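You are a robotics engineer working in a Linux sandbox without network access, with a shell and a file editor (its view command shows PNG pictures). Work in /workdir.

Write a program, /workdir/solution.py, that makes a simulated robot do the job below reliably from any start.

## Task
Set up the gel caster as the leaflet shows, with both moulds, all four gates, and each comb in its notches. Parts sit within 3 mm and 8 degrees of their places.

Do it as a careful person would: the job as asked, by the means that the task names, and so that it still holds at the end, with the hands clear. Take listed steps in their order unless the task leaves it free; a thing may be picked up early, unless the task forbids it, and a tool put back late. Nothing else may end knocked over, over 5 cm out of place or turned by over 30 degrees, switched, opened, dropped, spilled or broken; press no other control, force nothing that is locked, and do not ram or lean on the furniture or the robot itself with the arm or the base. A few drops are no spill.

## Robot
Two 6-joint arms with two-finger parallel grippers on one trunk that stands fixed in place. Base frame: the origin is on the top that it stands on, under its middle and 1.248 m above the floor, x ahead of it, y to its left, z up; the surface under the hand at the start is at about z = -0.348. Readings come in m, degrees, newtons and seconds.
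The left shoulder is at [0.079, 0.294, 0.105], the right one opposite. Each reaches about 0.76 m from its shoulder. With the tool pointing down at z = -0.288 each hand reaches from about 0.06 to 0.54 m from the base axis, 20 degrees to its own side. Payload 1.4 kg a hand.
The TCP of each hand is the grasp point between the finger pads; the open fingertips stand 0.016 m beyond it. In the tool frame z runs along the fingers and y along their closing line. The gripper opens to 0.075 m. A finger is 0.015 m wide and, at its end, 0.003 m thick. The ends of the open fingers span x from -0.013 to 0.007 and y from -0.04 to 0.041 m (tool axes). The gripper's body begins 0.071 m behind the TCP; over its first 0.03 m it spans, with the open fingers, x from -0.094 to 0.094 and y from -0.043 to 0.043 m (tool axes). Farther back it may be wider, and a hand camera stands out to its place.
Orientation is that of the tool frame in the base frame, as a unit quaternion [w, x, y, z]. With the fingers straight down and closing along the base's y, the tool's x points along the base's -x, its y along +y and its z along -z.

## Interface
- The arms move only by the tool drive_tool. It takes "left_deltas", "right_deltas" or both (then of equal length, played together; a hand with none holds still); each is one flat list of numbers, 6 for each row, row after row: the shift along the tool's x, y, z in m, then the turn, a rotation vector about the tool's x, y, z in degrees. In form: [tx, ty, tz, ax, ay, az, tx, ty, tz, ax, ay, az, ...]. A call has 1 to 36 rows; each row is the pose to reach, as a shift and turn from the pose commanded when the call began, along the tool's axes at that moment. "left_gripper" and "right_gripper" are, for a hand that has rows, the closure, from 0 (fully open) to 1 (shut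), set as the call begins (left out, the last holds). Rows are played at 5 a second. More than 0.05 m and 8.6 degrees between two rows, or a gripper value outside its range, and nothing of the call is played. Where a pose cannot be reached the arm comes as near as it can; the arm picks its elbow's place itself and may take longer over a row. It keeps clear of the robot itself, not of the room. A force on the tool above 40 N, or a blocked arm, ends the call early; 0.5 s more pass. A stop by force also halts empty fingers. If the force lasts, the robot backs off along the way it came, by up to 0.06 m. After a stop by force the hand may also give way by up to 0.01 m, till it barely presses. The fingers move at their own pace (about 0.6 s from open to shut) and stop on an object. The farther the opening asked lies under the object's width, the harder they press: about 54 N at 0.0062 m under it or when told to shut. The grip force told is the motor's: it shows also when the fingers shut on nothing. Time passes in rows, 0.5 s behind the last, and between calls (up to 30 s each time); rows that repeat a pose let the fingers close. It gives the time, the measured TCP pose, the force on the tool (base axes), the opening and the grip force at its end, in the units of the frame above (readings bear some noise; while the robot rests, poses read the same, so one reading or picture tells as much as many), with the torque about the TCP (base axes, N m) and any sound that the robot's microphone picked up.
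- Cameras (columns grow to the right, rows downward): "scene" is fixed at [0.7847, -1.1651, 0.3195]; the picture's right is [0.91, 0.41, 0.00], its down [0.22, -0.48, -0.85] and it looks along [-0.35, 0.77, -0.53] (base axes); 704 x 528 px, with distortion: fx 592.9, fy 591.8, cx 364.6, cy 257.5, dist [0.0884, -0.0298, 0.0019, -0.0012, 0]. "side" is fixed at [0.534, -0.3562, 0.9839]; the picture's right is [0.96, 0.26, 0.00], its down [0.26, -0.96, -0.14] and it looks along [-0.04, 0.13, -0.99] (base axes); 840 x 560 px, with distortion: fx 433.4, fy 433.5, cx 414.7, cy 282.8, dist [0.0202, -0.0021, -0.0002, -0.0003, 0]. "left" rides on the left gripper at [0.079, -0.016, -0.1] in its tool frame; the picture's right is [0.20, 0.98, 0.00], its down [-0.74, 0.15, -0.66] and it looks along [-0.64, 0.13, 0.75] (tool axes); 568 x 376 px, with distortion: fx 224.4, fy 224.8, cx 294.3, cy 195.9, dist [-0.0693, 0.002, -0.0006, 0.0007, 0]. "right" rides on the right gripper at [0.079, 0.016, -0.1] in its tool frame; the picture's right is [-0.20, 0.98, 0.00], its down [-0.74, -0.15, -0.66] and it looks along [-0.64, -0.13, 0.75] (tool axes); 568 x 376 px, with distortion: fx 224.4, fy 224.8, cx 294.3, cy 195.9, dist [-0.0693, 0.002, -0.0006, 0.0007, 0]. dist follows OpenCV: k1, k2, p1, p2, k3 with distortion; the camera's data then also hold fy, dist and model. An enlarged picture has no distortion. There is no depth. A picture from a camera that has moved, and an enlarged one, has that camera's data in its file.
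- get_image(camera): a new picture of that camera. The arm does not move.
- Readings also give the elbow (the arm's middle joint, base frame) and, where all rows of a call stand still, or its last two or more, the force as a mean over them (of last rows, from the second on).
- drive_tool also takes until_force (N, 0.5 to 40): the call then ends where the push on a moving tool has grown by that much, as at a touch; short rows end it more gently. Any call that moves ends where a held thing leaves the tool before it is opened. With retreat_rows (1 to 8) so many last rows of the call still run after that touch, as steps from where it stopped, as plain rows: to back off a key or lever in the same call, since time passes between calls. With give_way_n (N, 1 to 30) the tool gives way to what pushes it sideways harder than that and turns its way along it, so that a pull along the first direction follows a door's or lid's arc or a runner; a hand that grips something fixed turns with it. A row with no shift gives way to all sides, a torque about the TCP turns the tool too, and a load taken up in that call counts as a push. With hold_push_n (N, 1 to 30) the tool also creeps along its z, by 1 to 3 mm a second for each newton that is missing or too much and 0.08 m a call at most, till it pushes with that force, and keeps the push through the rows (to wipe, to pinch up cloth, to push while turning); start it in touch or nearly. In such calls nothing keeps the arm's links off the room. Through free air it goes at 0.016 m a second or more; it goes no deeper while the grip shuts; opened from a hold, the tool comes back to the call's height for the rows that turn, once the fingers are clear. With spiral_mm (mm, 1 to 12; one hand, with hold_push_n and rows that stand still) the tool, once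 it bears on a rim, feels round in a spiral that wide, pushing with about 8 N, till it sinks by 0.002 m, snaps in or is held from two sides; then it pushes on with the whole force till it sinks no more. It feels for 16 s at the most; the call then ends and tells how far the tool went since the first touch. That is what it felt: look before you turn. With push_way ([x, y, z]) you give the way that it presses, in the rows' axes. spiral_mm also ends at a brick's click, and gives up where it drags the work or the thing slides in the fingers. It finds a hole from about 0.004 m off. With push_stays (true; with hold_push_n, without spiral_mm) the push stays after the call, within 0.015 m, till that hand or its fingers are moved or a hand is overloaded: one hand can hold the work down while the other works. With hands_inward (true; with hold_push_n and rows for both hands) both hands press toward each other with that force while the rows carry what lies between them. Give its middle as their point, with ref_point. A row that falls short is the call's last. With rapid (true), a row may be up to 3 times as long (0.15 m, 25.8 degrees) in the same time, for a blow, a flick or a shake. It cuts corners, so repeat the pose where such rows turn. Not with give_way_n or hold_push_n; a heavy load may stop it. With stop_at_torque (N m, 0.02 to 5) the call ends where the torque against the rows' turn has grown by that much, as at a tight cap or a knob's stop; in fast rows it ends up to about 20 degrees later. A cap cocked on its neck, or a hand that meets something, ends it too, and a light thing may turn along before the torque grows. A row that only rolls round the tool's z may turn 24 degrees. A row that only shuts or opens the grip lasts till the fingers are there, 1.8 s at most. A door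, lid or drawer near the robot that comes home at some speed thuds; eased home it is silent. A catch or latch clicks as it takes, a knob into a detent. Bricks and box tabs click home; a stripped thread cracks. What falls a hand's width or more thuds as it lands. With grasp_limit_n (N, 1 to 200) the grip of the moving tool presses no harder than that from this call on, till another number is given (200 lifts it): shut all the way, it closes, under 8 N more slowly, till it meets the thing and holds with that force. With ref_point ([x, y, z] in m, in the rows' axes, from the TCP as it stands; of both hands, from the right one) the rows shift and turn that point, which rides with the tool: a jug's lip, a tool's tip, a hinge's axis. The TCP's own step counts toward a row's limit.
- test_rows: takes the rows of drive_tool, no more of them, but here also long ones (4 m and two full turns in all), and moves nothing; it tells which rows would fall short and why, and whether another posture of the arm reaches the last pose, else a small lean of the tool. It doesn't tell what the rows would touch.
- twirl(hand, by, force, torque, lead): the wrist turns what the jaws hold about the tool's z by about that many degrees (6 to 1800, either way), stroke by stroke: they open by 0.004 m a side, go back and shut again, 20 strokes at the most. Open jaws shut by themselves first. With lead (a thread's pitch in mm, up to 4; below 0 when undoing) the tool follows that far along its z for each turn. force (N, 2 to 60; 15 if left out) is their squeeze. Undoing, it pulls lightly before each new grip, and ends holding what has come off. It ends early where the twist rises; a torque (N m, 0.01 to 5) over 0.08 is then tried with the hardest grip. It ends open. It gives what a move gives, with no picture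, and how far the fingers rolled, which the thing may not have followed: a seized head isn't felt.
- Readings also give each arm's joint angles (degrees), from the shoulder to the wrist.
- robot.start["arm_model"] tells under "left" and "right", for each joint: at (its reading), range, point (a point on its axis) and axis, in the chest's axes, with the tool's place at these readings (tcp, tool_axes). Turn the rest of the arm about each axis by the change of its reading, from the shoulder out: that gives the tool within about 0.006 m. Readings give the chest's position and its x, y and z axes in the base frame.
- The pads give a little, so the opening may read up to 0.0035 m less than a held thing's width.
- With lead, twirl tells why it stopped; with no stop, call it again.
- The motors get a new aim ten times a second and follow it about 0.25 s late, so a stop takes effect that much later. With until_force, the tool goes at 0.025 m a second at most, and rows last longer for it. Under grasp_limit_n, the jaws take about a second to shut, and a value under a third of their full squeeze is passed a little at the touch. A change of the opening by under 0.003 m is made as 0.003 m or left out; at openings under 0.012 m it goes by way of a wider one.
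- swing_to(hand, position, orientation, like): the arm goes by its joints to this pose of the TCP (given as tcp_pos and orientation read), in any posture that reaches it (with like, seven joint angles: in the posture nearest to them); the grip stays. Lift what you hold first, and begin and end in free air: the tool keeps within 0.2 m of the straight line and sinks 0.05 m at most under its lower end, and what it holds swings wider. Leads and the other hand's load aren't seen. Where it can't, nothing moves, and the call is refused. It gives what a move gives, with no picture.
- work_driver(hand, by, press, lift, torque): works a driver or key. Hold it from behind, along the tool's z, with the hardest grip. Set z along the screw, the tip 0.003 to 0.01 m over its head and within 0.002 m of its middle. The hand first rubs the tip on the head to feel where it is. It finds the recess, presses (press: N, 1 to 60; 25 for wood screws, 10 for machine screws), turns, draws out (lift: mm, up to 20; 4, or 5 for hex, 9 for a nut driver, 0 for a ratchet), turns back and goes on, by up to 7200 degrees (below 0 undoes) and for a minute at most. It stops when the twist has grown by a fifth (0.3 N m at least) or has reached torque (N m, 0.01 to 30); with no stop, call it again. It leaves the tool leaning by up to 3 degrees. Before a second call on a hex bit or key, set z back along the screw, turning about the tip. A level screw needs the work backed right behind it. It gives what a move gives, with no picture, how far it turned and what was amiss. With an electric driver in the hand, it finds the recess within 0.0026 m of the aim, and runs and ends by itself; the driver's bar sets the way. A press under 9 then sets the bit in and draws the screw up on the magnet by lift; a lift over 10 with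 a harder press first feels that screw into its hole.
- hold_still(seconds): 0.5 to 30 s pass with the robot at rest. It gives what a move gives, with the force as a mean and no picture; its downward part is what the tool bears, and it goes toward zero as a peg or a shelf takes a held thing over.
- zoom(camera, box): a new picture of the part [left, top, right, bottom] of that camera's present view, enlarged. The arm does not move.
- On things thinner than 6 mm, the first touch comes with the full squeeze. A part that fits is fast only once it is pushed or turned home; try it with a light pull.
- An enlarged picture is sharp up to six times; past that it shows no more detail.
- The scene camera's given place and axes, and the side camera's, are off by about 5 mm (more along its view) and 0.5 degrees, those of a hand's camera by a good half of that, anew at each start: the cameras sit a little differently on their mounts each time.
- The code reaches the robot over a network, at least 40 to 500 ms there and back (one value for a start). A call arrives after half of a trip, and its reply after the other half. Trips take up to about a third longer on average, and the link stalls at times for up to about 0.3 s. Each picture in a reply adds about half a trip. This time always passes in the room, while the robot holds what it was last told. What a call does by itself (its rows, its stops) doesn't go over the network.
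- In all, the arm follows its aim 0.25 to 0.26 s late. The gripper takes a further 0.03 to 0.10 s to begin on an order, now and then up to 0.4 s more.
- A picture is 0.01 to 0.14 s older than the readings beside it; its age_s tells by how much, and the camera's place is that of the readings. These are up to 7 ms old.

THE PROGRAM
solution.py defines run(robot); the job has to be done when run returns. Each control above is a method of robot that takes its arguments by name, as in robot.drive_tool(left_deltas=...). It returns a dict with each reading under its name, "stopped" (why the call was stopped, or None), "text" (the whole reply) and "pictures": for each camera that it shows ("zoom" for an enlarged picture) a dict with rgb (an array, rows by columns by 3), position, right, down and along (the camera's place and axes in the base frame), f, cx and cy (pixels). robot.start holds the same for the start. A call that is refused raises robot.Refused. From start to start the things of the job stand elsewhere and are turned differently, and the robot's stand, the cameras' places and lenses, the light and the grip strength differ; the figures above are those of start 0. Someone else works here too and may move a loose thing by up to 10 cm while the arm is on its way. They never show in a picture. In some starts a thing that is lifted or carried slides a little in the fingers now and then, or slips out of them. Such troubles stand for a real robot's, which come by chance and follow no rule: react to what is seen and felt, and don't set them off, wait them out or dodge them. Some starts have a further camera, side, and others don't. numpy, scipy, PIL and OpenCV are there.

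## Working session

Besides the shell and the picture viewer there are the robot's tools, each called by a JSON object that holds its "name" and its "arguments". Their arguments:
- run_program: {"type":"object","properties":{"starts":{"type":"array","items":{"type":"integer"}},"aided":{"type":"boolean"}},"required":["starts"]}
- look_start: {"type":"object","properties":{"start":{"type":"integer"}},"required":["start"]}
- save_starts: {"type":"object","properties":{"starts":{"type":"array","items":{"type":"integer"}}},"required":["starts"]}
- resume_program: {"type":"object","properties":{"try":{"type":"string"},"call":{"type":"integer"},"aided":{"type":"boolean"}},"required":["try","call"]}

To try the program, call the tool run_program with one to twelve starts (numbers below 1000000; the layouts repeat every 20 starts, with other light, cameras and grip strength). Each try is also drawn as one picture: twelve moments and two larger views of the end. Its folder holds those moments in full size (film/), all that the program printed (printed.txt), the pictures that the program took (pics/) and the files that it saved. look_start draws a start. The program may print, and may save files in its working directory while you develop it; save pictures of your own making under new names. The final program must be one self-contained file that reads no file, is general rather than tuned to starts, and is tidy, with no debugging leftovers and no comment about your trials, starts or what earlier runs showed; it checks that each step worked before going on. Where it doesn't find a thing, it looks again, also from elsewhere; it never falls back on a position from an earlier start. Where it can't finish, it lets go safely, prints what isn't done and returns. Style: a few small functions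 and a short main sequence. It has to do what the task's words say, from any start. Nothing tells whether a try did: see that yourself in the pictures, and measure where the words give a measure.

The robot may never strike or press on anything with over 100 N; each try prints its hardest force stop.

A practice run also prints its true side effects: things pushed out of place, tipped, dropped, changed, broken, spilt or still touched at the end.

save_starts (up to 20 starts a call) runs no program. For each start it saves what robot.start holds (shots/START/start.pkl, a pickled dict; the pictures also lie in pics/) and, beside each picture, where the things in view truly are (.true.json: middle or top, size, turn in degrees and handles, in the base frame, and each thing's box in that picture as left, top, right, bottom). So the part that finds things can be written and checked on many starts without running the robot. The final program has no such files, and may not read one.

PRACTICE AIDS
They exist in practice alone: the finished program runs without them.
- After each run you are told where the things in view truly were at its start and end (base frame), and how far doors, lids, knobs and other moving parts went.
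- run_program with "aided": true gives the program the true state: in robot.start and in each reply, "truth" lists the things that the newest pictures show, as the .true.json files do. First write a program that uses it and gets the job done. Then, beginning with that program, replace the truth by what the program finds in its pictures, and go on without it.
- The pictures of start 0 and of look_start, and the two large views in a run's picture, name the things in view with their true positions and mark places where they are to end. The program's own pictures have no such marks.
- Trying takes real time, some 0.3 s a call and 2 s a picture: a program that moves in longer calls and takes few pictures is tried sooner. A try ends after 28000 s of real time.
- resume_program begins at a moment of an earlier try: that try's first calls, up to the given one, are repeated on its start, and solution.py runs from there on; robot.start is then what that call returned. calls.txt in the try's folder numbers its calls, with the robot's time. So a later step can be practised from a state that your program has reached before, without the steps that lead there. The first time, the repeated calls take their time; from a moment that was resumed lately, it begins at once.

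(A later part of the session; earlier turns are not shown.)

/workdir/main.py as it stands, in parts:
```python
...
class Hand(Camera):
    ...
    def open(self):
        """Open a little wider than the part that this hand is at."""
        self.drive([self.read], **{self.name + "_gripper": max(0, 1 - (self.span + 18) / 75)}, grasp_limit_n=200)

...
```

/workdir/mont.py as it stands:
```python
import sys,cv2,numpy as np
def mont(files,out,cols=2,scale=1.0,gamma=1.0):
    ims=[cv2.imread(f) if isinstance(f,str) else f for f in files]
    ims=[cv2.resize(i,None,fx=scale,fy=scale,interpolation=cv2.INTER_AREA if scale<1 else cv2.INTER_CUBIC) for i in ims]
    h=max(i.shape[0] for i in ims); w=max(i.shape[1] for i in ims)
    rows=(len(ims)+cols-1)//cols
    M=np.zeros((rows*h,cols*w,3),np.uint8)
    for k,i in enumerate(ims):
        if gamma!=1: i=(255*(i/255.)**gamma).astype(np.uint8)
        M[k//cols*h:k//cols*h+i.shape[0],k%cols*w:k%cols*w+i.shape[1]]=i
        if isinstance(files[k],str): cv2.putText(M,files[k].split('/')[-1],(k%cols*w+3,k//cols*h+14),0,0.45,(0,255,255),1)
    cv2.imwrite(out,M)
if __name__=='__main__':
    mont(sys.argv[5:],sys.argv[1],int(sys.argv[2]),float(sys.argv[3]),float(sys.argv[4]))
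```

```bash
cd /workdir && cat inj8.py && ls runs | tail -14 && cat ed.py
```

```text
"""dev only: drop plates on purpose, mostly over the caster, and watch the recovery; a plate that is given up stays where it is"""
import os, pickle, dbg, main as m
from main import *
def go(robot,which=None,lo=0.3):
    s=int(os.getcwd().split('start')[1]); rng=np.random.default_rng(s); count={}; S=dbg.S
    if which is None: which=[(1,5,8),(2,6,7),(3,5,7),(4,6,8)][s%4]
    place=m.Job.place
    def p(job,hand,seat):
        part=hand.held
        if part.kind!='mould': count[part]=count.get(part,0)+1
        if count.get(part)==1 and len(count) in which:
            goal=raised(job.caster.pose@seat,50)@inv(hand.grip); u=rng.uniform(lo,1)**.5
            T=hand.pose@at(*gap(hand.pose,goal)*u); T[2,3]=(job.level+115)*MM
            job.travel(hand,T@at(rx=rng.normal()*1.5,ry=rng.normal()*4))
            hand.held=None; hand.open(); hand.held=part; dbg.say('INJECT',part.kind,'#',S['calls']); raise Dropped('injected')
        return place(job,hand,seat)
    m.Job.place=p
    vr=m.Job.views_round
    def views(job,plate):
        S['views']=list(vr(job,plate)); S['f']=S.get('f',0)+1; S['sup']={}
        pickle.dump(dict(views=[(v,[(t.kind,t.pose) for t in c]) for v,c in S['views']],kind=plate.kind,last=plate.pose,level=job.level,things=[(t.kind,t.pose) for t in job.things if t is not plate]),open(f"F{S['f']:02d}.pkl",'wb'))
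        cv2.imwrite(f"F{S['f']:02d}.jpg",dbg.draw(S['views'][0][0],[],(),1))
        return S['views']
    m.Job.views_round=views
    dbg.wrap(m,'support',after=lambda o,v,g,c:S['sup'].update({g:S['sup'].get(g,0)+o}))
    dbg.wrap(m.Job,'find_stray',after=lambda o,job,plate:cv2.imwrite(f"F{S['f']:02d}.jpg",dbg.draw(S['views'][0][0],[[],plate.whole],S['views'][0][1],1)))
    dbg.wrap(m.Hand,'follow',after=lambda sc,hand,view,plate,*a:dbg.after_orient(sc,hand,view,[plate]))
    dbg.wrap(m.Job,'plan_stray',after=lambda mv,job,p:dbg.say(f" F{S['f']} {max(S['sup'].values()):.1f}/{len(S['views'])} L{S['n']} plan %.0f"%mv.cost,mv.hand.name[0],'faces' if mv.seat is not None else 'edges' if p.width(mv.grip)>10 else 'under',gap(job.caster.pose,p.middle)[:3].astype(int),p.pose[2,:3].round(1).tolist()))
    dbg.wrap(m.Job,'take',before=lambda job,hand,part,grip:(S.update(goal=(part.base,inv(part.base.pose)@part.pose),aim=(part,grip)),part.stray and dbg.log('TAKE',hand.name,part.kind)))
    dbg.wrap(m.Job,'hand_over',after=lambda *a:dbg.say(' PASSED #',S['calls']))
    dbg.wrap(m.Hand,'gauge_swing',after=lambda o,h:(dbg.say('  swing %.2f'%S['sc'][-1],gap(inv(h.taken)@at(z=10),inv(h.grip)@at(z=10)).round().astype(int)),cv2.imwrite(f"L{S['n']:03d}_sw.jpg",dbg.draw(S['view'],[[],h.load().whole],h.fingers()))))
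    fill=m.Job.fill
    def f(job,stage):
        while job.free_seats(stage):
            try: return fill(job,stage)
            except Trouble as e:
                lost=[t for t in job.things if t.stray]
                dbg.say('GAVE UP',e,'F',S.get('f'),'L',S['n'])
                if not lost or any(h.held for h in job.hands): raise
                job.things.remove(lost[0]); free=job.free_seats(lost[0].kind)
                if norm(gap(job.caster.pose,lost[0].pose)[:2])<130: raise
                job.seated[free[0]]=lost[0]
    m.Job.fill=f
    plan=m.Job.plan
    m.Job.plan=lambda job,part,n,*a: plan(job,part,n,*a) if a or part in job.things else Move(1e3,None,part,None,n,None)
    dbg.go(robot)
040_start700
040_start702
040_start704
040_start706
040_start709
040_start711
041_start740
041_start742
041_start744
041_start746
041_start748
041_start749
041_start751
041_start753
class Ed:
    def __init__(s,f): s.s=open(f).read()
    def rep(s,a,b,n=1):
        assert s.s.count(a)==n,(s.s.count(a),a)
        s.s=s.s.replace(a,b)
    def between(s,a,b,new):
        assert s.s.count(a)==1,(s.s.count(a),a)
        i=s.s.index(a); j=s.s.index(b,i); s.s=s.s[:i]+new+s.s[j:]
    def save(s,f): open(f,'w').write(s.s)
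```

```bash
cd /workdir && cat dbg.py; for s in 740 742 746; do echo == $s; cut -c1-200 runs/041_start$s/printed.txt | head -30; done; ls runs/041_start742 | head -30
```

```text
"""dev wrapper: logging, overlays, truth survey"""
import glob, json, time, pickle, os
import numpy as np, cv2
import main as m
from main import *
np.set_printoptions(formatter={'float':lambda v:'%.1f'%v},linewidth=200)
NAMES={'gel mould':'mould','casting gate':'gate','fine comb':'fine comb','coarse comb':'coarse comb'}
S=dict(drives=[],looks=[],n=0,truth=[],calls=0,save=True)
def true_thing(t):
    kind=NAMES.get(t['name'])
    if kind is None: return None
    dz={'mould':-15,'gate':-17}.get(kind,-5.5)
    return Thing(kind,pose(t['centre'])@at(rz=t['yaw'])@at(z=dz))
def truth_survey(job):
    tr=job.robot.start['truth']; tr=tr['things'] if isinstance(tr,dict) else tr
    parts=[p for p in map(true_thing,tr) if p]
    ms=[p for p in parts if p.kind=='mould']; gs=[p for p in parts if p.kind=='gate']
    C=ms[0].pose.copy(); C[:3,3]=np.mean([p.pose[:3,3] for p in ms],0)
    if (inv(C)@gs[0].pose)[0,3]>0: C=C@at(rz=180)
    job.caster=Thing('caster',C); gr=Thing('gate rack',C@at(-320,10)); cr=Thing('comb rack',C@at(320,10))
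    for p in parts:
        if p.kind=='gate': p.base=gr
        elif 'comb' in p.kind: p.base=cr
    job.things=[job.caster,gr,cr]+parts
def draw(view,groups,cover=(),scale=1.5):
    img=(255*(view.rgb[:,:,::-1]/255.)**0.7).astype(np.uint8); img=cv2.resize(img,None,fx=scale,fy=scale,interpolation=cv2.INTER_CUBIC)
    everything=[t for g in groups for t in g]+list(cover)
    for g,col in zip(groups,((0,0,255),(0,255,0),(255,128,0),(255,0,255))):
        if not g: continue
        P,_=view.edges(g,[t for t in everything if t not in g])
        for u,v in view.project(P):
            x,y=int(round((u+.5)*scale-.5)),int(round((v+.5)*scale-.5)); img[y:y+2,x:x+2]=col
    return img
import builtins
def log(*a):
    with open('log.txt','a') as f: builtins.print(*a,file=f)
def say(*a): log(*a); builtins.print(*a)
class Spy:
    def __init__(s,robot): s.r=robot; s.start=robot.start; s.Refused=robot.Refused
    def __getattr__(s,name):
        f=getattr(s.r,name)
        def g(**kw):
            out=f(**kw); S['calls']+=1
            if out.get('truth'): S['truth']=out['truth']['things'] if isinstance(out['truth'],dict) else out['truth']
            if name=='drive_tool':
                h='left' if 'left_deltas' in kw else 'right'; d=np.reshape(kw[h+'_deltas'],(-1,6))
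                extra=[l for l in out['text'].split('\n') if not l.startswith(('left_','right_','time_s','chest','truth','stops so far')) and 'joints allow' not in l]
                log(f"   #{S['calls']} t{out['time_s']:.0f} {h[0]} rows {len(d)} d",d[-1]*[1e3,1e3,1e3,1,1,1],'F',np.array(out[h+'_contact_force']),'w %.1f g %.0f'%(out[h+'_grip_width']*1e3,out[h+'_grip_force']),out['stopped'] or '',' '.join(extra)[:300])
                if out['stopped'] or extra: S['notes'].append(f"#{S['calls']} {str(out['stopped'] or ' '.join(extra))[:90]}")
            return out
        return g
def wrap(cls,name,before=None,after=None):
    f=getattr(cls,name)
    def g(*a,**k):
        if before: before(*a,**k)
        out=f(*a,**k)
        if after: after(out,*a,**k)
        return out
    setattr(cls,name,g)
def true_of(kind,P):
    tt=[(norm(p.pose[:3,3]-P[:3,3]),p,t) for t in S['truth'] for p in [true_thing(t)] if p and p.kind==kind]
    if not tt: return ''
    _,p,t=min(tt,key=lambda a:a[0]); T=p.pose if abs(gap(P,p.pose)[5])<90 else p.pose@at(rz=180)
    h={'gate':17,'mould':15}.get(kind,5.5)
    return f" true-est {gap(P@at(z=h),T@at(z=h))[[0,1,2,5]]} tilt {t['tilt']}"
def after_orient(score,hand,view,things,*a,**k):
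    S['n']+=1
    log(f" L{S['n']} #{S['calls']} {hand.name[0]} {things[0].kind} sc {score:.2f} corr {np.r_[hand.shift[2]*1e3,Rotation.from_matrix(hand.turn).as_rotvec()[:2]/DEG]} base {twist(things[0].pose)[[0,1,5]]/UNITS[[0,1,5]]}"+(f" hand {gap(S['aim'][0].pose@S['aim'][1],hand.pose)}" if S.get('aim') else ''))
    S['scores'].append(score)
    pickle.dump(dict(jpg=cv2.imencode('.png',view.rgb)[1],f=view.f,centre=view.centre,cam=view.pose,hand=hand.name,pose=hand.pose,read=hand.read,eye=hand.eye,width=hand.width,held=hand.held and hand.held.kind,grip=getattr(hand,'grip',None),taken=getattr(hand,'taken',None),group=[(t.kind,t.pose) for t in things],truth=S['truth']),open(f"L{S['n']:03d}.pkl",'wb'))
    cv2.imwrite(f"L{S['n']:03d}.jpg",draw(view,[things,[hand.load()] if hand.held else [],hand.fingers()]))
def after_inspect(score,hand,view,cover,*a,**k):
    P=hand.load().pose
    log(f"    held {score:.2f} {gap(goal(),P)} slid {gap(S['taken'],hand.grip)}")
    cv2.imwrite(f"L{S['n']:03d}.jpg",draw(view,[cover,[hand.load()],hand.fingers()]))
def true_base(kind,P):
    if 'world' not in S: return ''
    ts=[t for t in S['world'].things if t.kind==kind]
    g=min((gap(t.pose,P) for t in ts),key=lambda g:norm(g[:3]))
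    if kind!='caster': g[5]=(g[5]+90)%180-90
    return str(g[[0,1,2,5]].round().astype(int))
def after_confirm(score,cam,things,guess,level):
    S['c']=S.get('c',0)+1
    line=f" C{S['c']} {cam.name} {things[0].kind} {score} sc {max(S['sc'][-2:]):.2f} vote {S['vote']:.2f} guess {true_base(things[0].kind,guess)} got {true_base(things[0].kind,things[0].pose) if score else ''}"+''.join(t.kind[0] for t in things[1:] if 'comb' in t.kind)
    (say if S.get('loud') else log)(line)
    cv2.imwrite(f"C{S['c']:02d}.jpg",draw(S['view'],[things],cam.cover(),1))
def after_aslant(o,view,part,cover):
    S['c']=S.get('c',0)+1; P=o[0]@part.pose
    log(f" A{S['c']} sc {o[1]:.2f} {gap(part.pose,P)}")
    pickle.dump(dict(view=view,guess=part.pose,cover=[(t.kind,t.pose) for t in cover],got=P,truth=S['truth']),open(f"A{S['c']:02d}.pkl",'wb'))
    cv2.imwrite(f"A{S['c']:02d}.jpg",draw(view,[[part.moved(o[0])]],cover,1))
def install(truth=True):
    S.update(notes=[],scores=[],t0=time.time(),c0=time.process_time())
    wrap(m.Camera,'picture',after=lambda v,*a:S.update(view=v))
    S['sc']=[]; wrap(m,'search',after=lambda o,*a:S['sc'].append(o[1])); wrap(m,'spot',after=lambda o,*a:S.update(vote=o[0][1])); wrap(m.View,'redness',after=lambda r,v,c,*a:log('    redness %.2f'%r,c.kind))
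    wrap(m.Camera,'confirm',after=after_confirm)
    wrap(m,'fit_aslant',after=after_aslant)
    wrap(m.Job,'find_again',before=lambda job,hand,base:(log('FIND',base.kind),S['notes'].append(f"#{S['calls']} find {base.kind}")))
    wrap(m.Hand,'orient',after=after_orient); wrap(m.Hand,'inspect',after=after_inspect)
    wrap(m.Hand,'calibrate',after=lambda sc,h:h.calibrated or S['notes'].append('uncalibrated '+h.name))
    wrap(m.Job,'measure',after=lambda sc,job,hand,view,part,*a:log(f"    measure {S['sc'][-1]:.2f} {gap(goal(),part.pose)} {sc}"))
    wrap(m.Job,'clings',after=lambda o,job,hand,base,before:(log('    clings',o,base.kind,len(job.group(base)),'stayed %.2f came %.2f'%tuple(S['sc'][-2:])),cv2.imwrite(f"L{S['n']:03d}_up.jpg",draw(S['view'],[job.group(base)],hand.cover(),1)),o and S['notes'].append(f"#{S['calls']} clings")))
    wrap(m.Job,'pick',before=lambda job,hand,part,grip,*a:(S.update(goal=(part.base,inv(part.base.pose)@part.pose),aim=(part,grip)),log('PICK',hand.name,part.kind,part.pose[:3,3]*1e3,'lean %.0f'%np.degrees(np.arcsin(grip[2,0])))))
    wrap(m.Job,'place',before=lambda job,hand,seat,*a:(S.update(goal=(job.caster,seat),taken=hand.taken,aim=None),log('PLACE',hand.name,seat[:3,3]*1e3)))
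    wrap(m,'refine',after=lambda o,v,t,c,mo,sc:o[1]>sc and (log('    refined %.2f -> %.2f'%(sc,o[1])),S['notes'].append('refined %s %.2f>%.2f'%(t[0].kind,sc,o[1]))))
    wrap(m.Job,'release',before=lambda job,hand,base,where:(log('RELEASE',base.kind,gap(where,hand.load().pose)),S.update(goal=(base,inv(base.pose)@where))))
    wrap(m.Job,'insert',after=lambda ok,job,hand,*a:ok or (log('JAM'),S['notes'].append(f"#{S['calls']} jam {hand.held.kind}")))
def goal(): return S['goal'][0].pose@S['goal'][1]
def go(robot,main=None):
    install()
    if 'truth' in robot.start:
        class W: pass
        w=W(); w.robot=robot
        try: truth_survey(w); S['world']=w
        except Exception as e: print('no world',e)
    try: (main or m.run)(Spy(robot))
    except Trouble as e:
        say('TROUBLE',type(e).__name__,e if not isinstance(e,Lost) else e.args[0].kind,'at call',S['calls'])
        for c in ('scene','left','right'): robot.get_image(camera=c)
    say('notes',[n.replace('stopped in row','')[:50] for n in S['notes'] if 'find' not in n and 'refined' not in n][:6])
    if S['scores']: say('looks',S['n'],'min score %.2f median %.2f'%(min(S['scores']),np.median(S['scores'])),'real %.0f cpu %.0f'%(time.time()-S['t0'],time.process_time()-S['c0']))
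== 740
INJECT gate # 104
 F1 4.3/7 L34 plan 4 r faces [-324  -61   25] [0.0, 0.1, 1.0]
GAVE UP the gate rack is nowhere to be seen F 1 L 65
Stopped: the gate rack is nowhere to be seen.
Not in place: gate, gate, coarse comb, fine comb, fine comb, coarse comb
notes []
looks 65 min score 0.54 median 0.76 real 1007 cpu 250
== 742
INJECT gate # 211
GAVE UP the gates keep going astray F None L 135
Stopped: the gates keep going astray.
Not in place: gate, gate, coarse comb, fine comb, fine comb, coarse comb
notes ['#233  8 (left hand): the force on the tool passed ', '#252  8 (left hand): the force on the tool passed ', '#271  8 (left hand): the force on the tool passed ', '#290  7 (left hand): the force
looks 135 min score 0.63 median 0.71 real 1776 cpu 374
== 746
INJECT gate # 166
 F1 2.6/7 L58 plan 14 r faces [-352  -74    2] [-0.0, 0.0, 1.0]
 F2 1.8/7 L67 plan 17 r faces [-321  -47   33] [-0.3, 0.0, 0.9]
GAVE UP the gate rack is nowhere to be seen F 2 L 88
Stopped: the gate rack is nowhere to be seen.
Not in place: gate, coarse comb, fine comb, fine comb, coarse comb
notes []
looks 88 min score 0.38 median 0.72 real 1098 cpu 251
C01.jpg
C02.jpg
C03.jpg
C04.jpg
C05.jpg
C06.jpg
C07.jpg
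C08.jpg
C09.jpg
C10.jpg
C11.jpg
C12.jpg
C13.jpg
C14.jpg
C15.jpg
C16.jpg
C17.jpg
L001.jpg
L001.pkl
L002.jpg
L002.pkl
L003.jpg
L003.pkl
L004.jpg
L004.pkl
L005.jpg
L005.pkl
L006.jpg
L006.pkl
L007.jpg
```

```bash
cd /workdir && grep -n "INJECT" runs/041_start742/log.txt; awk '/INJECT/{f=1} f{print; n++} n>48{exit}' runs/041_start742/log.txt | cut -c1-190
```

```text
260:INJECT gate # 211
INJECT gate # 211
RELEASE caster [48.5 -2.4 67.8 1.5 -1.3 -0.5]
   #212 t326 r rows 2 d [-0.0 0.0 0.0 0.0 -0.0 -0.0] F [-1.8 -1.6 1.0] w 23.2 g 0  
   #213 t327 r rows 2 d [-0.0 0.0 0.0 -0.0 -0.0 -0.0] F [-1.0 -2.4 1.1] w 23.2 g 0  
 L66 #214 r caster sc 0.68 corr [3.6 1.7 -2.6] base [351.0 82.2 87.5]
    measure 0.70 [2.6 1.3 -7.8 4.8 10.9 1.4] True
PICK left gate [301.2 137.8 -333.0] lean -5
   #215 t330 r rows 2 d [-0.4 -23.4 -0.9 0.0 -0.0 -0.0] F [-1.9 -2.3 1.6] w 23.2 g 0  
   #216 t335 r rows 22 d [214.3 4.8 -412.8 14.9 15.7 87.7] F [-0.2 0.4 -1.5] w 23.2 g 0  
   #217 t336 l rows 2 d [0.0 -0.0 0.0 -0.0 -0.0 0.0] F [0.2 0.2 -0.5] w 23.2 g 0  
   #218 t341 l rows 22 d [-2.1 -288.7 346.9 -7.0 2.8 90.5] F [-0.8 1.9 1.0] w 23.2 g 0  
   #219 t342 l rows 2 d [-0.8 -21.2 -0.4 -0.7 -0.0 0.9] F [1.5 -0.6 -2.3] w 23.2 g 0  
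 L67 #220 l caster sc 0.71 corr [0.7 -1.0 -0.2] base [351.1 87.1 89.8] hand [-5.6 3.1 -52.1 2.9 0.1 3.3]
   #221 t347 l rows 9 d [2.8 0.5 26.4 -0.4 -0.2 -3.5] F [-0.8 0.8 2.3] w 23.2 g 0  
    refined 0.68 -> 0.72
 L68 #222 l caster sc 0.72 corr [1.1 -1.6 -0.4] base [350.9 87.8 89.8] hand [-4.5 9.2 -28.1 5.6 -0.6 -1.3]
   #223 t351 l rows 8 d [2.3 -4.8 2.9 -1.4 0.6 0.9] F [0.6 -0.3 0.4] w 23.2 g 0  
 L69 #224 l caster sc 0.70 corr [1.3 -1.6 -0.1] base [350.2 87.2 89.8] hand [-2.1 5.6 -25.1 4.5 -0.3 -0.6]
   #225 t353 l rows 6 d [1.5 -1.4 25.4 -0.3 0.3 0.2] F [-2.3 -0.7 11.0] w 23.2 g 0  
    refined 0.62 -> 0.66
 L70 #226 l caster sc 0.66 corr [3.1 -1.5 1.2] base [350.4 88.8 90.4] hand [1.9 4.5 -5.0 7.9 1.2 -1.4]
    measure 0.62 [0.0 0.6 0.0 6.5 -0.2 -2.0] False
   #227 t357 l rows 8 d [-2.1 -1.2 5.2 -2.5 -1.2 1.0] F [-5.2 -1.4 22.7] w 23.2 g 0  
    refined 0.63 -> 0.66
 L71 #228 l caster sc 0.66 corr [4.6 -1.1 1.5] base [350.0 89.3 90.5] hand [6.3 2.3 -3.2 5.9 2.1 1.3]
    measure 0.69 [0.6 0.1 0.1 6.4 -0.1 -0.9] False
   #229 t361 l rows 8 d [-6.5 0.9 3.0 -0.4 -2.2 -1.7] F [-5.6 -1.0 29.8] w 23.0 g 0  
 L72 #230 l caster sc 0.66 corr [5.3 -1.2 1.4] base [350.1 89.0 90.5] hand [6.1 1.7 -3.1 5.6 1.4 -0.3]
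    measure 0.70 [0.6 0.1 0.1 6.4 -0.1 -0.9] False
   #231 t365 l rows 8 d [-6.2 1.2 2.8 -0.1 -1.4 -0.1] F [-7.3 -0.6 34.1] w 23.0 g 0  
 L73 #232 l caster sc 0.67 corr [5.6 -1.0 1.4] base [350.1 88.8 90.4] hand [6.3 1.7 -3.1 5.5 1.7 -0.4]
    measure 0.70 [0.6 0.1 0.1 6.4 -0.1 -0.9] False
   #233 t368 l rows 8 d [-6.4 1.2 2.8 -0.0 -1.7 -0.0] F [-1.0 -1.8 4.2] w 23.2 g 0 stopped in row 8 (left hand): the force on the tool passed its limit at 41 N (the readings are from after t
FIND caster
   #234 t370 l rows 5 d [7.6 5.9 -48.3 0.0 0.0 0.0] F [-0.3 -0.4 -2.7] w 23.2 g 0  
   #235 t375 l rows 22 d [-40.3 56.7 -88.7 6.7 -5.5 -89.6] F [-0.1 -0.5 -0.9] w 23.2 g 0  
 C6 left caster True sc 0.72 vote 0.72 guess  got 
PICK left gate [300.4 141.6 -333.0] lean -5
   #241 t385 l rows 2 d [0.0 -0.0 0.0 -0.0 -0.0 0.0] F [-0.7 0.1 -1.7] w 23.2 g 0  
   #242 t390 l rows 21 d [56.6 33.0 75.7 -3.2 3.9 89.4] F [0.5 0.7 1.3] w 23.2 g 0  
 L74 #243 l caster sc 0.69 corr [2.3 -1.4 0.6] base [350.4 86.9 89.9] hand [-5.9 8.6 -57.3 6.9 -2.2 -2.0]
   #244 t394 l rows 9 d [4.2 0.3 31.8 -1.5 2.3 1.4] F [0.8 1.4 1.5] w 23.2 g 0  
 L75 #245 l caster sc 0.69 corr [2.6 -1.6 1.1] base [350.0 87.2 90.0] hand [-2.2 7.0 -27.0 5.8 -0.4 0.4]
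   #246 t396 l rows 6 d [1.6 -1.9 27.4 -0.3 0.4 -0.9] F [-2.8 -0.7 13.9] w 23.2 g 0  
 L76 #247 l caster sc 0.68 corr [4.3 -1.4 1.7] base [350.7 89.6 90.6] hand [3.8 4.2 -5.5 5.6 2.2 0.6]
    measure 0.67 [0.0 -0.0 -0.0 0.0 -0.0 0.0] False
   #248 t400 l rows 8 d [-4.2 -1.0 5.5 -0.1 -2.3 -1.0] F [-5.2 -1.5 24.5] w 23.2 g 0  
 L77 #249 l caster sc 0.66 corr [5.3 -1.4 1.5] base [350.3 88.9 90.5] hand [6.7 1.1 -3.5 6.3 1.8 -0.4]
    measure 0.73 [0.0 -0.0 0.0 0.0 0.0 -0.0] False
```

```bash
cd /workdir && python3 mont.py /tmp/a.jpg 2 0.7 1.0 runs/041_start742/L066.jpg runs/041_start742/L067.jpg runs/041_start742/L069.jpg runs/041_start742/L071.jpg; python3 -c "
from PIL import Image; print(Image.open('/tmp/a.jpg').size)"
```

```text
(1192, 792)
```

View /tmp/a.jpg

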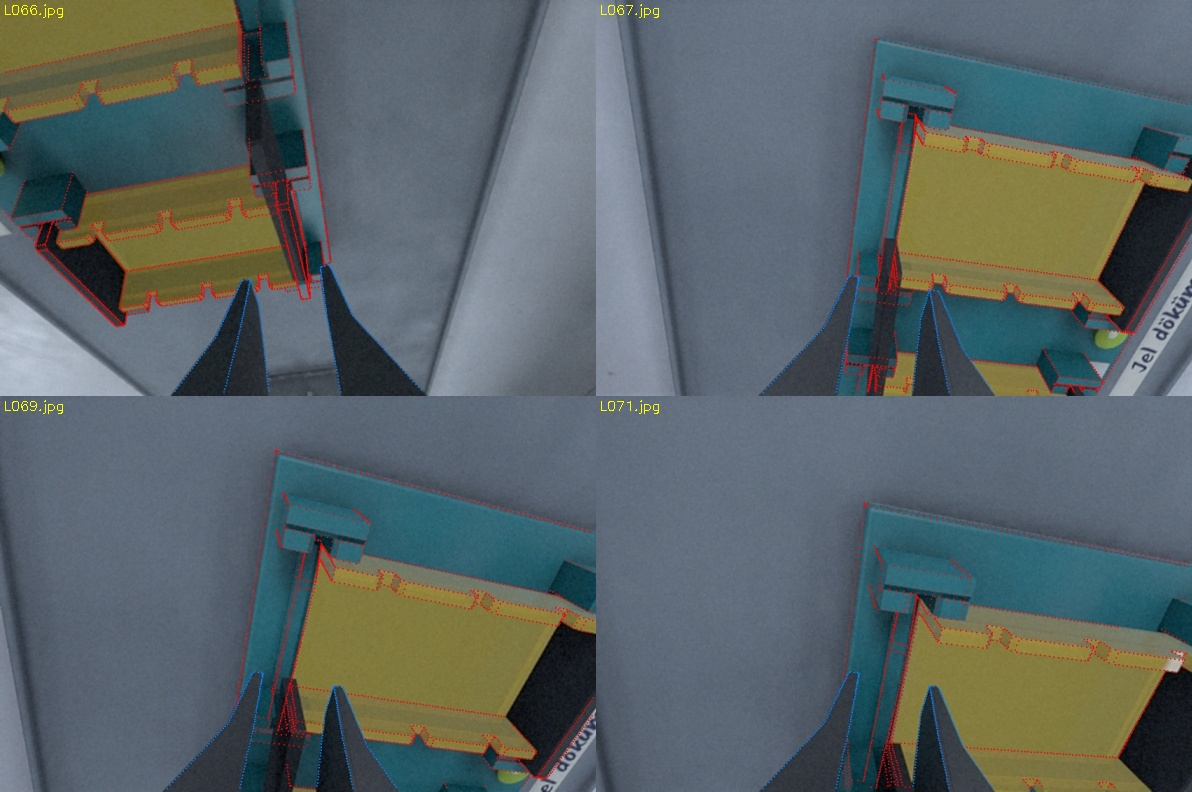

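```bash
cd /workdir && for s in 740 746; do echo == $s; awk '/INJECT/{f=1} f{print; n++} n>60{exit}' runs/041_start$s/log.txt | grep -v "rows" | cut -c1-170; done; python3 mont.py /tmp/a.jpg 2 0.7 1.0 runs/041_start740/F01.jpg runs/041_start740/L028.jpg runs/041_start746/F01.jpg runs/041_start746/F02.jpg
```

```text
== 740
INJECT gate # 104
RELEASE caster [145.5 -55.7 69.2 -1.8 0.2 2.2]
 L26 #107 r caster sc 0.76 corr [4.4 1.8 -1.4] base [349.1 38.5 93.8]
    measure 0.00 [0.0 0.0 0.0 0.0 -0.0 -0.0] False
 L27 #109 r caster sc 0.69 corr [3.1 2.1 -0.9] base [362.9 36.0 94.0]
    measure 0.57 [0.0 0.0 0.0 -0.0 0.0 -0.0] False
FIND gate
 L28 #111 r caster sc 0.77 corr [0.1 2.7 -3.1] base [348.7 33.1 94.0]
 L29 #113 r caster sc 0.75 corr [-1.5 2.9 -2.6] base [356.8 35.4 94.1]
 L30 #115 r caster sc 0.76 corr [-1.7 2.8 -2.6] base [356.5 32.9 94.0]
 L31 #117 r caster sc 0.76 corr [-0.5 2.7 -3.1] base [352.7 28.9 94.1]
 L32 #119 r caster sc 0.76 corr [-1.1 2.1 -3.8] base [344.0 30.8 94.3]
 L33 #121 r caster sc 0.78 corr [-0.7 2.6 -3.6] base [339.0 37.6 94.2]
 L34 #123 r caster sc 0.77 corr [-0.2 2.0 -4.0] base [336.9 38.3 94.5]
 F1 4.3/7 L34 plan 4 r faces [-324  -61   25] [0.0, 0.1, 1.0]
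PICK right gate [445.0 -283.2 -335.1] lean -10
TAKE right gate
    refined 0.55 -> 0.63
 L35 #126 r gate rack sc 0.63 corr [4.9 0.3 -5.9] base [298.4 -291.0 -85.7] hand [19.2 45.4 -71.5 -2.5 -1.1 -0.3]
 L36 #126 r gate sc 0.73 corr [4.9 0.3 -5.9] base [405.9 -283.5 94.4] hand [-0.9 44.4 -63.4 -1.7 0.3 0.0]
 L37 #128 r gate sc 0.75 corr [3.1 -0.4 -5.0] base [403.5 -277.8 94.5] hand [-5.5 -0.4 -24.3 1.6 -0.2 0.1]
 L38 #130 r gate sc 0.76 corr [2.8 -0.6 -4.9] base [404.4 -277.8 94.4] hand [-0.4 -1.1 -25.5 -0.1 -0.6 -0.3]
 L39 #132 r gate sc 0.73 corr [3.8 -0.2 -5.1] base [403.8 -279.6 94.4] hand [0.7 1.4 -0.8 0.1 -0.0 0.6]
PLACE right [-56.0 -53.5 17.0]
 L40 #139 r caster sc 0.77 corr [1.6 2.3 -2.1] base [354.5 32.7 94.1]
    held 0.67 [-2.2 7.9 52.4 1.9 1.3 0.2] slid [0.4 0.2 0.6 0.2 -0.5 0.1]
 L41 #141 r caster sc 0.77 corr [1.0 2.3 -2.1] base [353.3 33.8 94.2]
    held 0.64 [-0.5 1.0 27.8 -0.2 0.3 1.0] slid [0.5 0.2 0.5 0.1 -0.8 0.2]
 L42 #143 r caster sc 0.77 corr [0.9 2.4 -2.1] base [353.4 34.0 94.2]
    held 0.68 [0.0 0.1 28.4 -0.1 0.0 0.2] slid [0.6 0.2 0.7 0.1 -0.9 0.1]
 L43 #145 r caster sc 0.77 corr [0.9 2.4 -2.1] base [353.3 33.9 94.2]
    held 0.66 [-0.1 -0.5 20.4 -0.1 0.1 0.3] slid [0.4 0.2 0.3 0.2 -0.8 0.2]
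 L44 #147 r caster sc 0.77 corr [0.9 2.4 -2.1] base [353.5 33.7 94.1]
    held 0.64 [-0.7 0.2 12.7 -0.0 0.2 0.3] slid [0.3 0.3 0.6 0.2 -0.7 0.3]
 L45 #149 r caster sc 0.77 corr [1.0 2.5 -2.1] base [353.3 33.6 94.2]
== 746
INJECT gate # 166
RELEASE caster [-89.8 -8.1 68.9 -1.5 -1.6 0.0]
 L50 #169 r caster sc 0.72 corr [2.6 2.2 0.7] base [352.9 -60.6 90.6]
    measure 0.71 [0.0 0.0 -0.0 -0.0 -0.0 -0.0] False
 L51 #171 r caster sc 0.68 corr [1.6 1.8 1.2] base [353.9 -58.9 90.5]
    measure 0.70 [0.0 0.0 -0.0 -0.0 -0.0 0.0] False
FIND gate
 L52 #173 r caster sc 0.70 corr [3.8 1.9 0.3] base [354.3 -61.9 90.4]
 L53 #175 r caster sc 0.71 corr [2.2 1.2 0.9] base [353.3 -60.1 90.8]
 L54 #177 r caster sc 0.68 corr [2.1 1.8 0.7] base [355.0 -60.6 90.2]
 L55 #179 r caster sc 0.68 corr [4.1 2.0 -0.1] base [354.5 -61.6 90.3]
 L56 #181 r caster sc 0.71 corr [3.6 2.2 -0.2] base [352.7 -62.1 90.4]
 L57 #183 r caster sc 0.70 corr [4.7 2.4 0.1] base [352.3 -61.4 90.4]
 L58 #185 r caster sc 0.69 corr [4.0 2.2 -0.3] base [350.7 -61.6 90.8]
 F1 2.6/7 L58 plan 14 r faces [-352  -74    2] [-0.0, 0.0, 1.0]
PICK right gate [429.9 -411.5 -355.9] lean -0
TAKE right gate
 L59 #189 r gate rack sc 0.58 corr [4.0 2.2 -0.3] base [339.6 -382.4 90.8] hand [-0.9 3.9 -55.1 -0.5 -0.1 -0.1]
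 L60 #189 r gate sc 0.38 corr [4.0 2.2 -0.3] base [429.9 -411.5 87.2] hand [-0.9 3.9 -55.1 -0.5 -0.1 -0.1]
FIND gate
 L61 #192 r gate rack sc 0.77 corr [1.2 2.6 -0.1] base [335.7 -382.1 90.4] hand [9.0 41.4 -152.7 2.1 -8.8 85.8]
 L62 #194 r gate rack sc 0.76 corr [4.1 2.9 0.2] base [337.2 -381.1 90.8] hand [-91.3 93.5 -153.0 3.6 -8.2 87.4]
 L63 #196 r gate rack sc 0.76 corr [3.4 4.0 -0.9] base [340.2 -379.4 90.1] hand [-49.6 37.5 -155.9 5.4 -8.9 38.2]
 L64 #198 r gate rack sc 0.76 corr [-0.1 2.3 -1.2] base [340.0 -383.0 90.2] hand [-48.4 -19.7 -151.7 5.8 -7.4 86.0]
 L65 #200 r gate rack sc 0.78 corr [-0.0 2.8 -1.5] base [338.6 -380.8 90.3] hand [49.3 -10.7 -150.8 4.6 -7.8 88.5]
 L66 #202 r gate rack sc 0.77 corr [-0.1 3.7 -1.6] base [337.9 -378.5 90.2] hand [63.7 39.8 -145.3 2.1 -6.7 136.0]
 L67 #204 r gate rack sc 0.74 corr [0.1 2.5 -0.9] base [334.5 -381.2 89.8] hand [110.4 84.3 -144.7 4.9 -6.2 88.1]
 F2 1.8/7 L67 plan 17 r faces [-321  -47   33] [-0.3, 0.0, 0.9]
PICK right gate [404.5 -374.0 -324.5] lean -20
TAKE right gate
 L68 #207 r gate rack sc 0.70 corr [5.0 2.0 -2.2] base [340.2 -380.4 90.7] hand [-4.0 1.3 -62.7 -1.7 -0.8 -1.0]
 L69 #207 r gate sc 0.74 corr [5.0 2.0 -2.2] base [405.8 -372.6 -88.8] hand [-5.3 -2.2 -58.7 -4.0 0.4 -4.6]
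 L70 #209 r gate rack sc 0.69 corr [5.4 2.2 -2.4] base [340.7 -380.8 90.5] hand [2.2 -0.6 -27.2 -0.4 0.8 0.0]
 L71 #209 r gate sc 0.62 corr [5.4 2.2 -2.4] base [406.8 -372.1 -90.9] hand [2.1 -1.2 -29.6 -0.7 -0.3 -1.9]
    refined 0.66 -> 0.72
 L72 #211 r gate rack sc 0.72 corr [5.2 2.5 -2.1] base [339.3 -382.0 90.3] hand [-0.2 1.4 0.2 -1.4 0.8 -0.8]
```

View /tmp/a.jpg

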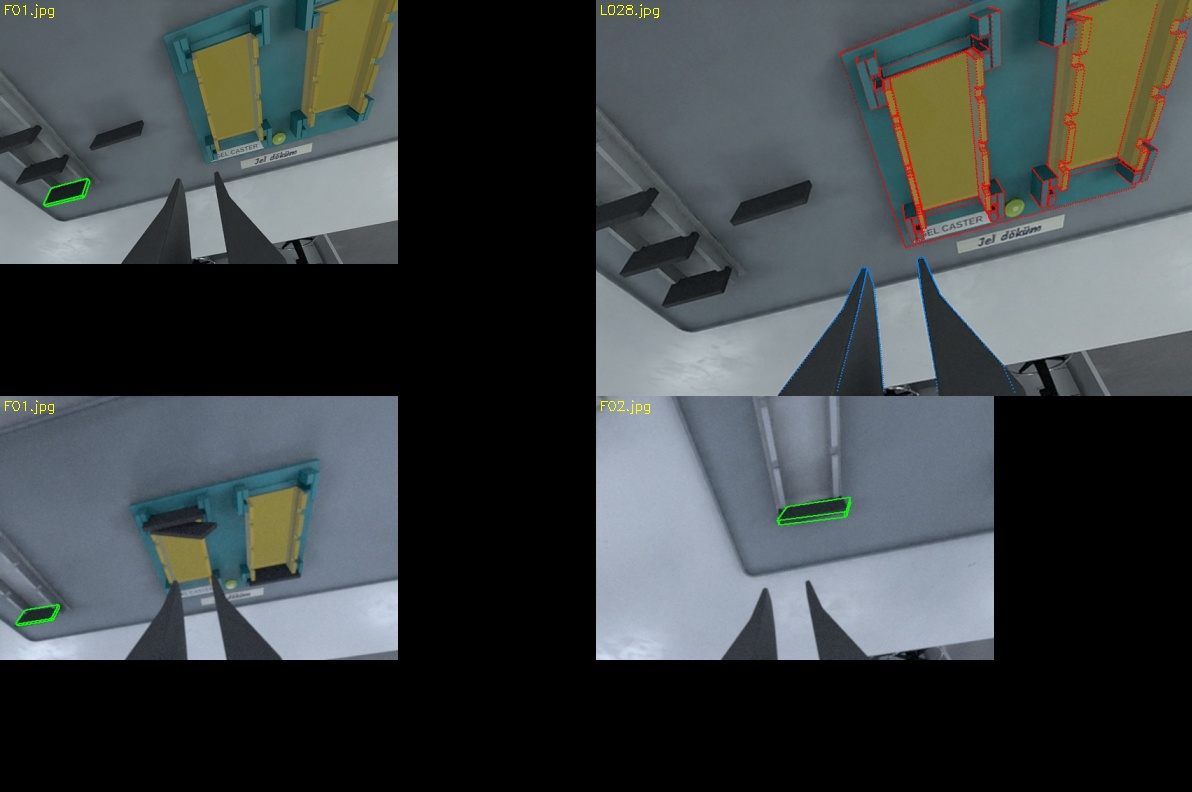

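```bash
cd /workdir && for s in 744 748 749 751 753; do echo == $s; cut -c1-130 runs/041_start$s/printed.txt | grep -v "^notes\|^looks" | head -36; done
```

```text
== 744
INJECT gate # 107
 F1 2.7/7 L36 plan 4 l faces [-195  -22   16] [0.0, 0.1, 1.0]
INJECT coarse comb # 301
 F2 6.8/7 L108 plan 53 r edges [135 -25  10] [-0.2, 1.0, -0.0]
 F3 3.9/7 L117 plan 50 r edges [202 -92   3] [-0.0, 1.0, -0.0]
  swing 0.79 [-1  0  2  0 -1  1]
  swing 0.77 [-1  0  2  0 -2  1]
  swing 0.76 [-1 -1  2  0 -2  1]
 F4 4.2/7 L140 plan 55 r edges [ 193 -102    3] [-0.0, 1.0, -0.0]
  swing 0.68 [0 0 0 3 0 0]
  swing 0.69 [0 0 0 3 0 0]
  swing 0.69 [0 0 0 3 0 0]
 F5 4.2/7 L165 plan 65 r edges [ 194 -104    4] [-0.0, 1.0, -0.0]
 F6 5.2/7 L175 plan 68 r edges [ 194 -104    4] [-0.0, 1.0, -0.0]
  swing 0.68 [-1  0  3 -1 13  1]
  swing 0.70 [ 1  0  3 -4 16  0]
  swing 0.72 [ 1  0  2  0 20  1]
 F7 3.2/7 L190 plan 71 r edges [ 199 -116    4] [-0.0, 1.0, -0.0]
 F8 4.2/7 L201 plan 82 r edges [ 199 -116    3] [-0.0, 1.0, -0.0]
 F9 3.0/7 L212 plan 84 r edges [ 200 -117    4] [-0.0, 1.0, -0.0]
 F10 3.1/7 L229 plan 90 r edges [ 200 -117    4] [-0.0, 1.0, -0.0]
 F11 3.1/7 L239 plan 90 r edges [ 200 -117    3] [-0.0, 1.0, 0.0]
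 F12 4.2/7 L250 plan 104 r edges [ 200 -117    4] [-0.0, 1.0, 0.0]
 F13 3.1/7 L260 plan 102 r edges [ 201 -118    3] [-0.0, 1.0, -0.0]
 F14 3.2/7 L277 plan 109 r edges [ 201 -118    3] [-0.0, 1.0, -0.0]
GAVE UP the right hand does not get where it should F 14 L 281
 F15 6.1/7 L305 plan 55 l edges [ 7 -9 35] [0.5, 0.9, -0.1]
  swing 0.75 [3 0 5 1 2 0]
 PASSED # 890
INJECT coarse comb # 954
 F16 2.8/7 L353 plan 122 r edges [ 210 -115    4] [-0.0, 1.0, 0.0]
 F17 3.0/7 L364 plan 136 r edges [ 196 -121    6] [-0.0, 1.0, 0.0]
 F18 3.1/7 L376 plan 138 r edges [ 197 -120    5] [-0.0, 1.0, 0.0]
 F19 3.0/7 L388 plan 143 r edges [ 198 -123    6] [-0.0, 1.0, -0.0]
 F20 3.0/7 L399 plan 146 r edges [ 197 -123    7] [-0.0, 1.0, 0.0]
GAVE UP the right hand does not get where it should F 20 L 403
== 748
INJECT gate # 105
 F1 6.9/7 L35 plan 141 l edges [61  3 15] [0.1, 1.0, 0.0]
 F2 7.1/7 L52 plan 123 l edges [63  3 15] [-0.1, 1.0, 0.0]
 F3 7.0/7 L73 plan 139 l edges [53  2 14] [-0.1, 1.0, 0.0]
 F4 6.9/7 L88 plan 152 r edges [53  3 15] [-0.1, 1.0, 0.0]
 F5 7.0/7 L99 plan 164 r edges [53  3 15] [-0.1, 1.0, 0.0]
GAVE UP no hand reaches a gate and its place F 5 L 99
Stopped: no hand reaches a gate and its place.
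Not in place: gate, gate, gate, gate, coarse comb, fine comb, fine comb, coarse comb
== 749
INJECT gate # 141
 F1 6.1/7 L50 plan 45 r edges [-62  38  35] [0.5, 0.9, 0.0]
  swing 0.81 [0 0 0 0 0 0]
  swing 0.81 [0 0 0 0 0 0]
  swing 0.81 [0 0 0 0 0 0]
 F2 6.7/7 L74 plan 46 l edges [-63  34  45] [-0.0, 1.0, 0.1]
  swing 0.81 [ 4  0  1  0 -5 -1]
 PASSED # 254
INJECT fine comb # 378
 F3 4.7/7 L140 plan 41 r under [255  48  12] [0.1, 0.0, -1.0]
  swing 0.76 [ 0  0  1  0 -1 -1]
GAVE UP the left hand does not get where it should F 3 L 144
Stopped: the left hand does not get where it should.
Not in place: fine comb, fine comb, coarse comb
== 751
INJECT gate # 231
 F1 7.5/7 L81 plan 35 r edges [-193   18    1] [0.0, 1.0, 0.0]
  swing 0.83 [0 0 1 0 0 1]
  swing 0.83 [ 0  0  1 -1  0  1]
  swing 0.83 [ 0  0  1 -1 -1  1]
 PASSED # 308
INJECT fine comb # 372
 F2 5.5/7 L130 plan 29 l faces [-3 -5 63] [0.7, 0.0, 0.7]
 F3 6.3/7 L149 plan 49 l faces [-2 -8 63] [-0.7, 0.1, 0.7]
 F4 6.9/7 L166 plan 53 r edges [ -7 -20  39] [-0.5, 0.9, -0.1]
  swing 0.78 [ 1  0  0 -4  0  0]
 PASSED # 484
INJECT fine comb # 547
 F5 6.7/7 L216 plan 52 l edges [54 41 47] [0.0, 0.9, 0.4]
 F6 7.1/7 L233 plan 48 l edges [54 42 50] [0.0, 0.9, 0.4]
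 F7 7.0/7 L250 plan 54 r edges [55 42 49] [0.0, 0.9, 0.4]
  swing 0.79 [ 0  0  1  5 -1 -1]
  swing 0.79 [ 0  0  1  6 -1 -1]
  swing 0.80 [ 0  1  0  6 -1 -1]
 F8 7.0/7 L273 plan 67 l edges [56 42 48] [0.0, 0.9, 0.4]
 F9 7.2/7 L290 plan 68 l edges [55 43 49] [0.0, 0.9, 0.4]
 F10 7.0/7 L307 plan 71 l edges [56 41 50] [-0.0, 0.9, 0.4]
 F11 7.2/7 L324 plan 74 r edges [57 43 50] [-0.0, 0.9, 0.4]
  swing 0.79 [ 0  0  0  2 -1  0]
  swing 0.78 [ 0  0  0  2 -1  0]
  swing 0.79 [ 0  0  0  2 -1  0]
 F12 7.1/7 L347 plan 68 l edges [57 42 48] [0.0, 0.9, 0.4]
  swing 0.77 [ 0  1  0 -1  1  1]
  swing 0.78 [ 0  2  0 -2  1  1]
  swing 0.76 [ 0  2  1 -2  1  1]
 F13 6.9/7 L364 plan 96 l edges [57 42 49] [0.0, 0.9, 0.4]
GAVE UP the combs keep going astray F 14 L 381
Stopped: the combs keep going astray.
Not in place: fine comb
== 753
INJECT gate # 144
 F1 7.4/7 L50 plan 35 r edges [-136   21    3] [-0.0, 1.0, 0.0]
  swing 0.80 [ 1  0 -1 -1 -3  1]
 PASSED # 196
INJECT coarse comb # 325
 F2 3.0/7 L117 plan 31 l under [215  44  13] [0.1, 0.0, -1.0]
  swing 0.76 [ 0  0 -1  0 -1  0]
 PASSED # 378
INJECT coarse comb # 411
 F3 4.3/7 L147 plan 199 l faces [130 -10  41] [-1.0, 0.0, -0.0]
GAVE UP no hand reaches a comb and its place F 3 L 147
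Stopped: no hand reaches a comb and its place.
Not in place: fine comb, coarse comb
```

```bash
cd /workdir && awk '/swing 0.81/{c++} c>=1{print; n++} n>44{exit}' runs/041_start749/log.txt | cut -c1-170
```

```text
  swing 0.81 [0 0 0 0 0 0]
   #180 t351 r rows 2 d [2.3 -3.8 0.6 1.1 0.2 0.0] F [-0.5 -0.6 -0.1] w 33.0 g 22  
TAKE left gate
   #181 t352 l rows 2 d [0.0 -0.0 0.0 -0.0 0.0 0.0] F [-1.8 -0.3 -1.6] w 23.5 g 0  
   #182 t356 l rows 15 d [-15.4 -280.4 -41.8 41.6 -13.5 39.4] F [-2.9 0.8 -1.0] w 23.5 g 0  
 L63 #183 l gate sc 0.60 corr [-3.8 3.9 2.3] base [316.7 18.2 136.6] hand [-17.9 -0.7 -40.2 -0.1 7.4 2.2]
   #184 t359 l rows 9 d [17.0 0.0 15.4 0.1 -7.4 -2.2] F [0.6 0.5 0.8] w 23.5 g 0  
 L64 #185 l gate sc 0.53 corr [-3.8 3.9 2.3] base [316.7 18.2 136.6] hand [-0.5 -2.1 -25.9 1.3 -0.1 0.7]
   #186 t362 l rows 6 d [-2.6 -1.5 -39.9 -0.0 0.0 -0.0] F [-1.4 0.2 -1.2] w 23.5 g 0  
   #187 t363 r rows 2 d [-0.4 -1.4 -0.1 0.5 -0.1 0.1] F [-0.6 -0.2 -0.2] w 33.0 g 21  
  swing 0.81 [0 0 0 0 0 0]
   #189 t364 r rows 2 d [0.1 0.2 0.2 0.1 -0.0 0.0] F [-0.2 0.1 -0.5] w 33.0 g 21  
TAKE left gate
   #190 t366 l rows 2 d [0.0 -0.0 0.0 -0.0 0.0 0.0] F [-0.4 -0.2 -1.3] w 23.5 g 0  
   #191 t367 l rows 3 d [-17.8 -0.3 25.1 -0.5 7.4 2.4] F [-1.9 1.0 -1.7] w 23.5 g 0  
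 L65 #192 l gate sc 0.57 corr [0.0 0.0 0.0] base [329.8 0.1 131.7] hand [-0.9 -4.8 -55.8 1.1 -0.7 0.3]
   #193 t370 l rows 6 d [0.0 -0.0 -40.0 0.0 -0.0 -0.0] F [-2.0 0.5 -1.3] w 23.5 g 0  
   #194 t371 r rows 2 d [0.1 0.3 0.3 0.1 -0.0 0.0] F [-0.2 -1.0 -1.4] w 33.0 g 21  
  swing 0.81 [0 0 0 0 0 0]
   #196 t372 r rows 2 d [-1.8 0.2 -0.0 -0.5 -0.4 -0.1] F [-0.6 -0.6 -2.5] w 33.0 g 21  
TAKE left gate
   #197 t374 l rows 2 d [-0.0 -0.0 0.0 -0.0 0.0 0.0] F [-1.7 -0.1 -1.2] w 23.5 g 0  
   #198 t375 l rows 3 d [-2.3 0.5 38.4 -0.8 0.3 -0.1] F [0.4 -0.1 0.9] w 23.5 g 0  
 L66 #199 l gate sc 0.59 corr [-4.6 3.9 2.2] base [318.0 20.9 136.9] hand [-19.1 -4.1 -40.5 1.3 7.1 2.7]
   #200 t378 l rows 9 d [18.5 3.5 15.4 -1.3 -7.1 -2.7] F [-0.2 -0.8 0.9] w 23.5 g 0  
 L67 #201 l gate sc 0.52 corr [-4.6 3.9 2.2] base [318.0 20.9 136.9] hand [-1.1 1.3 -24.8 -0.2 0.0 0.2]
   #202 t381 l rows 6 d [-2.6 -1.5 -39.9 0.0 0.0 -0.0] F [0.4 -0.9 -0.9] w 23.5 g 0  
   #203 t384 l rows 13 d [123.6 178.2 -141.6 -38.5 15.6 -32.3] F [-2.5 0.1 -1.7] w 23.5 g 0  
   #204 t389 r rows 21 d [-25.0 -29.4 73.8 -44.1 -14.3 75.0] F [-3.3 -2.5 -2.1] w 33.0 g 21  
   #205 t390 r rows 3 d [9.3 0.7 13.2 -0.6 -0.3 1.1] F [2.5 3.7 0.0] w 33.0 g 22  
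   #206 t393 r rows 11 d [14.5 -4.0 33.2 0.6 -1.1 -0.5] F [-0.4 0.1 2.7] w 33.0 g 22  
   #207 t395 r rows 2 d [0.0 -0.0 -0.0 -0.0 -0.0 -0.0] F [0.6 0.0 1.3] w 52.1 g 0  
FIND gate
   #208 t396 r rows 4 d [-15.7 1.1 -26.3 0.0 -0.0 -0.0] F [-1.3 -0.4 -0.3] w 52.1 g 0  
   #209 t401 r rows 22 d [318.6 4.9 -261.9 25.5 23.4 85.5] F [-1.1 0.0 -1.0] w 52.1 g 0  
   #210 t405 l rows 12 d [-8.4 -251.2 51.2 -4.6 -2.7 -0.3] F [-1.3 2.4 -2.0] w 23.5 g 0  
 L68 #211 l caster sc 0.67 corr [1.7 0.3 -1.3] base [299.8 8.3 -87.7] hand [51.1 -72.1 15.2 -50.4 -83.9 -41.5]
   #212 t410 l rows 6 d [49.1 97.6 -2.4 -0.3 0.6 -0.6] F [1.6 -1.0 0.3] w 23.5 g 0  
 L69 #213 l caster sc 0.67 corr [1.1 0.3 -1.3] base [305.5 11.6 -87.4] hand [132.5 -18.6 61.1 -50.1 -83.6 -43.6]
   #214 t418 l rows 12 d [-52.0 -37.4 0.5 -3.5 0.3 -49.2] F [-2.1 1.6 -0.8] w 23.5 g 0  
 L70 #215 l caster sc 0.57 corr [1.1 0.3 -1.3] base [291.5 14.7 -92.3] hand [102.6 -41.8 9.1 -14.3 -104.5 -80.4]
   #216 t423 l rows 12 d [-29.2 -52.2 5.0 3.3 0.4 49.0] F [-2.9 1.1 -0.9] w 23.5 g 0  
 L71 #217 l caster sc 0.61 corr [3.3 0.7 -1.2] base [302.2 5.3 -87.7] hand [90.7 -46.9 -49.7 -50.1 -84.1 -44.1]
   #218 t427 l rows 5 d [12.8 -91.7 0.2 1.3 -14.7 1.0] F [1.4 -2.0 0.1] w 23.5 g 0  
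 L72 #219 l caster sc 0.64 corr [2.3 0.6 -1.1] base [299.5 6.3 -87.6] hand [10.8 -90.2 -31.7 -57.0 -94.5 -36.3]
```

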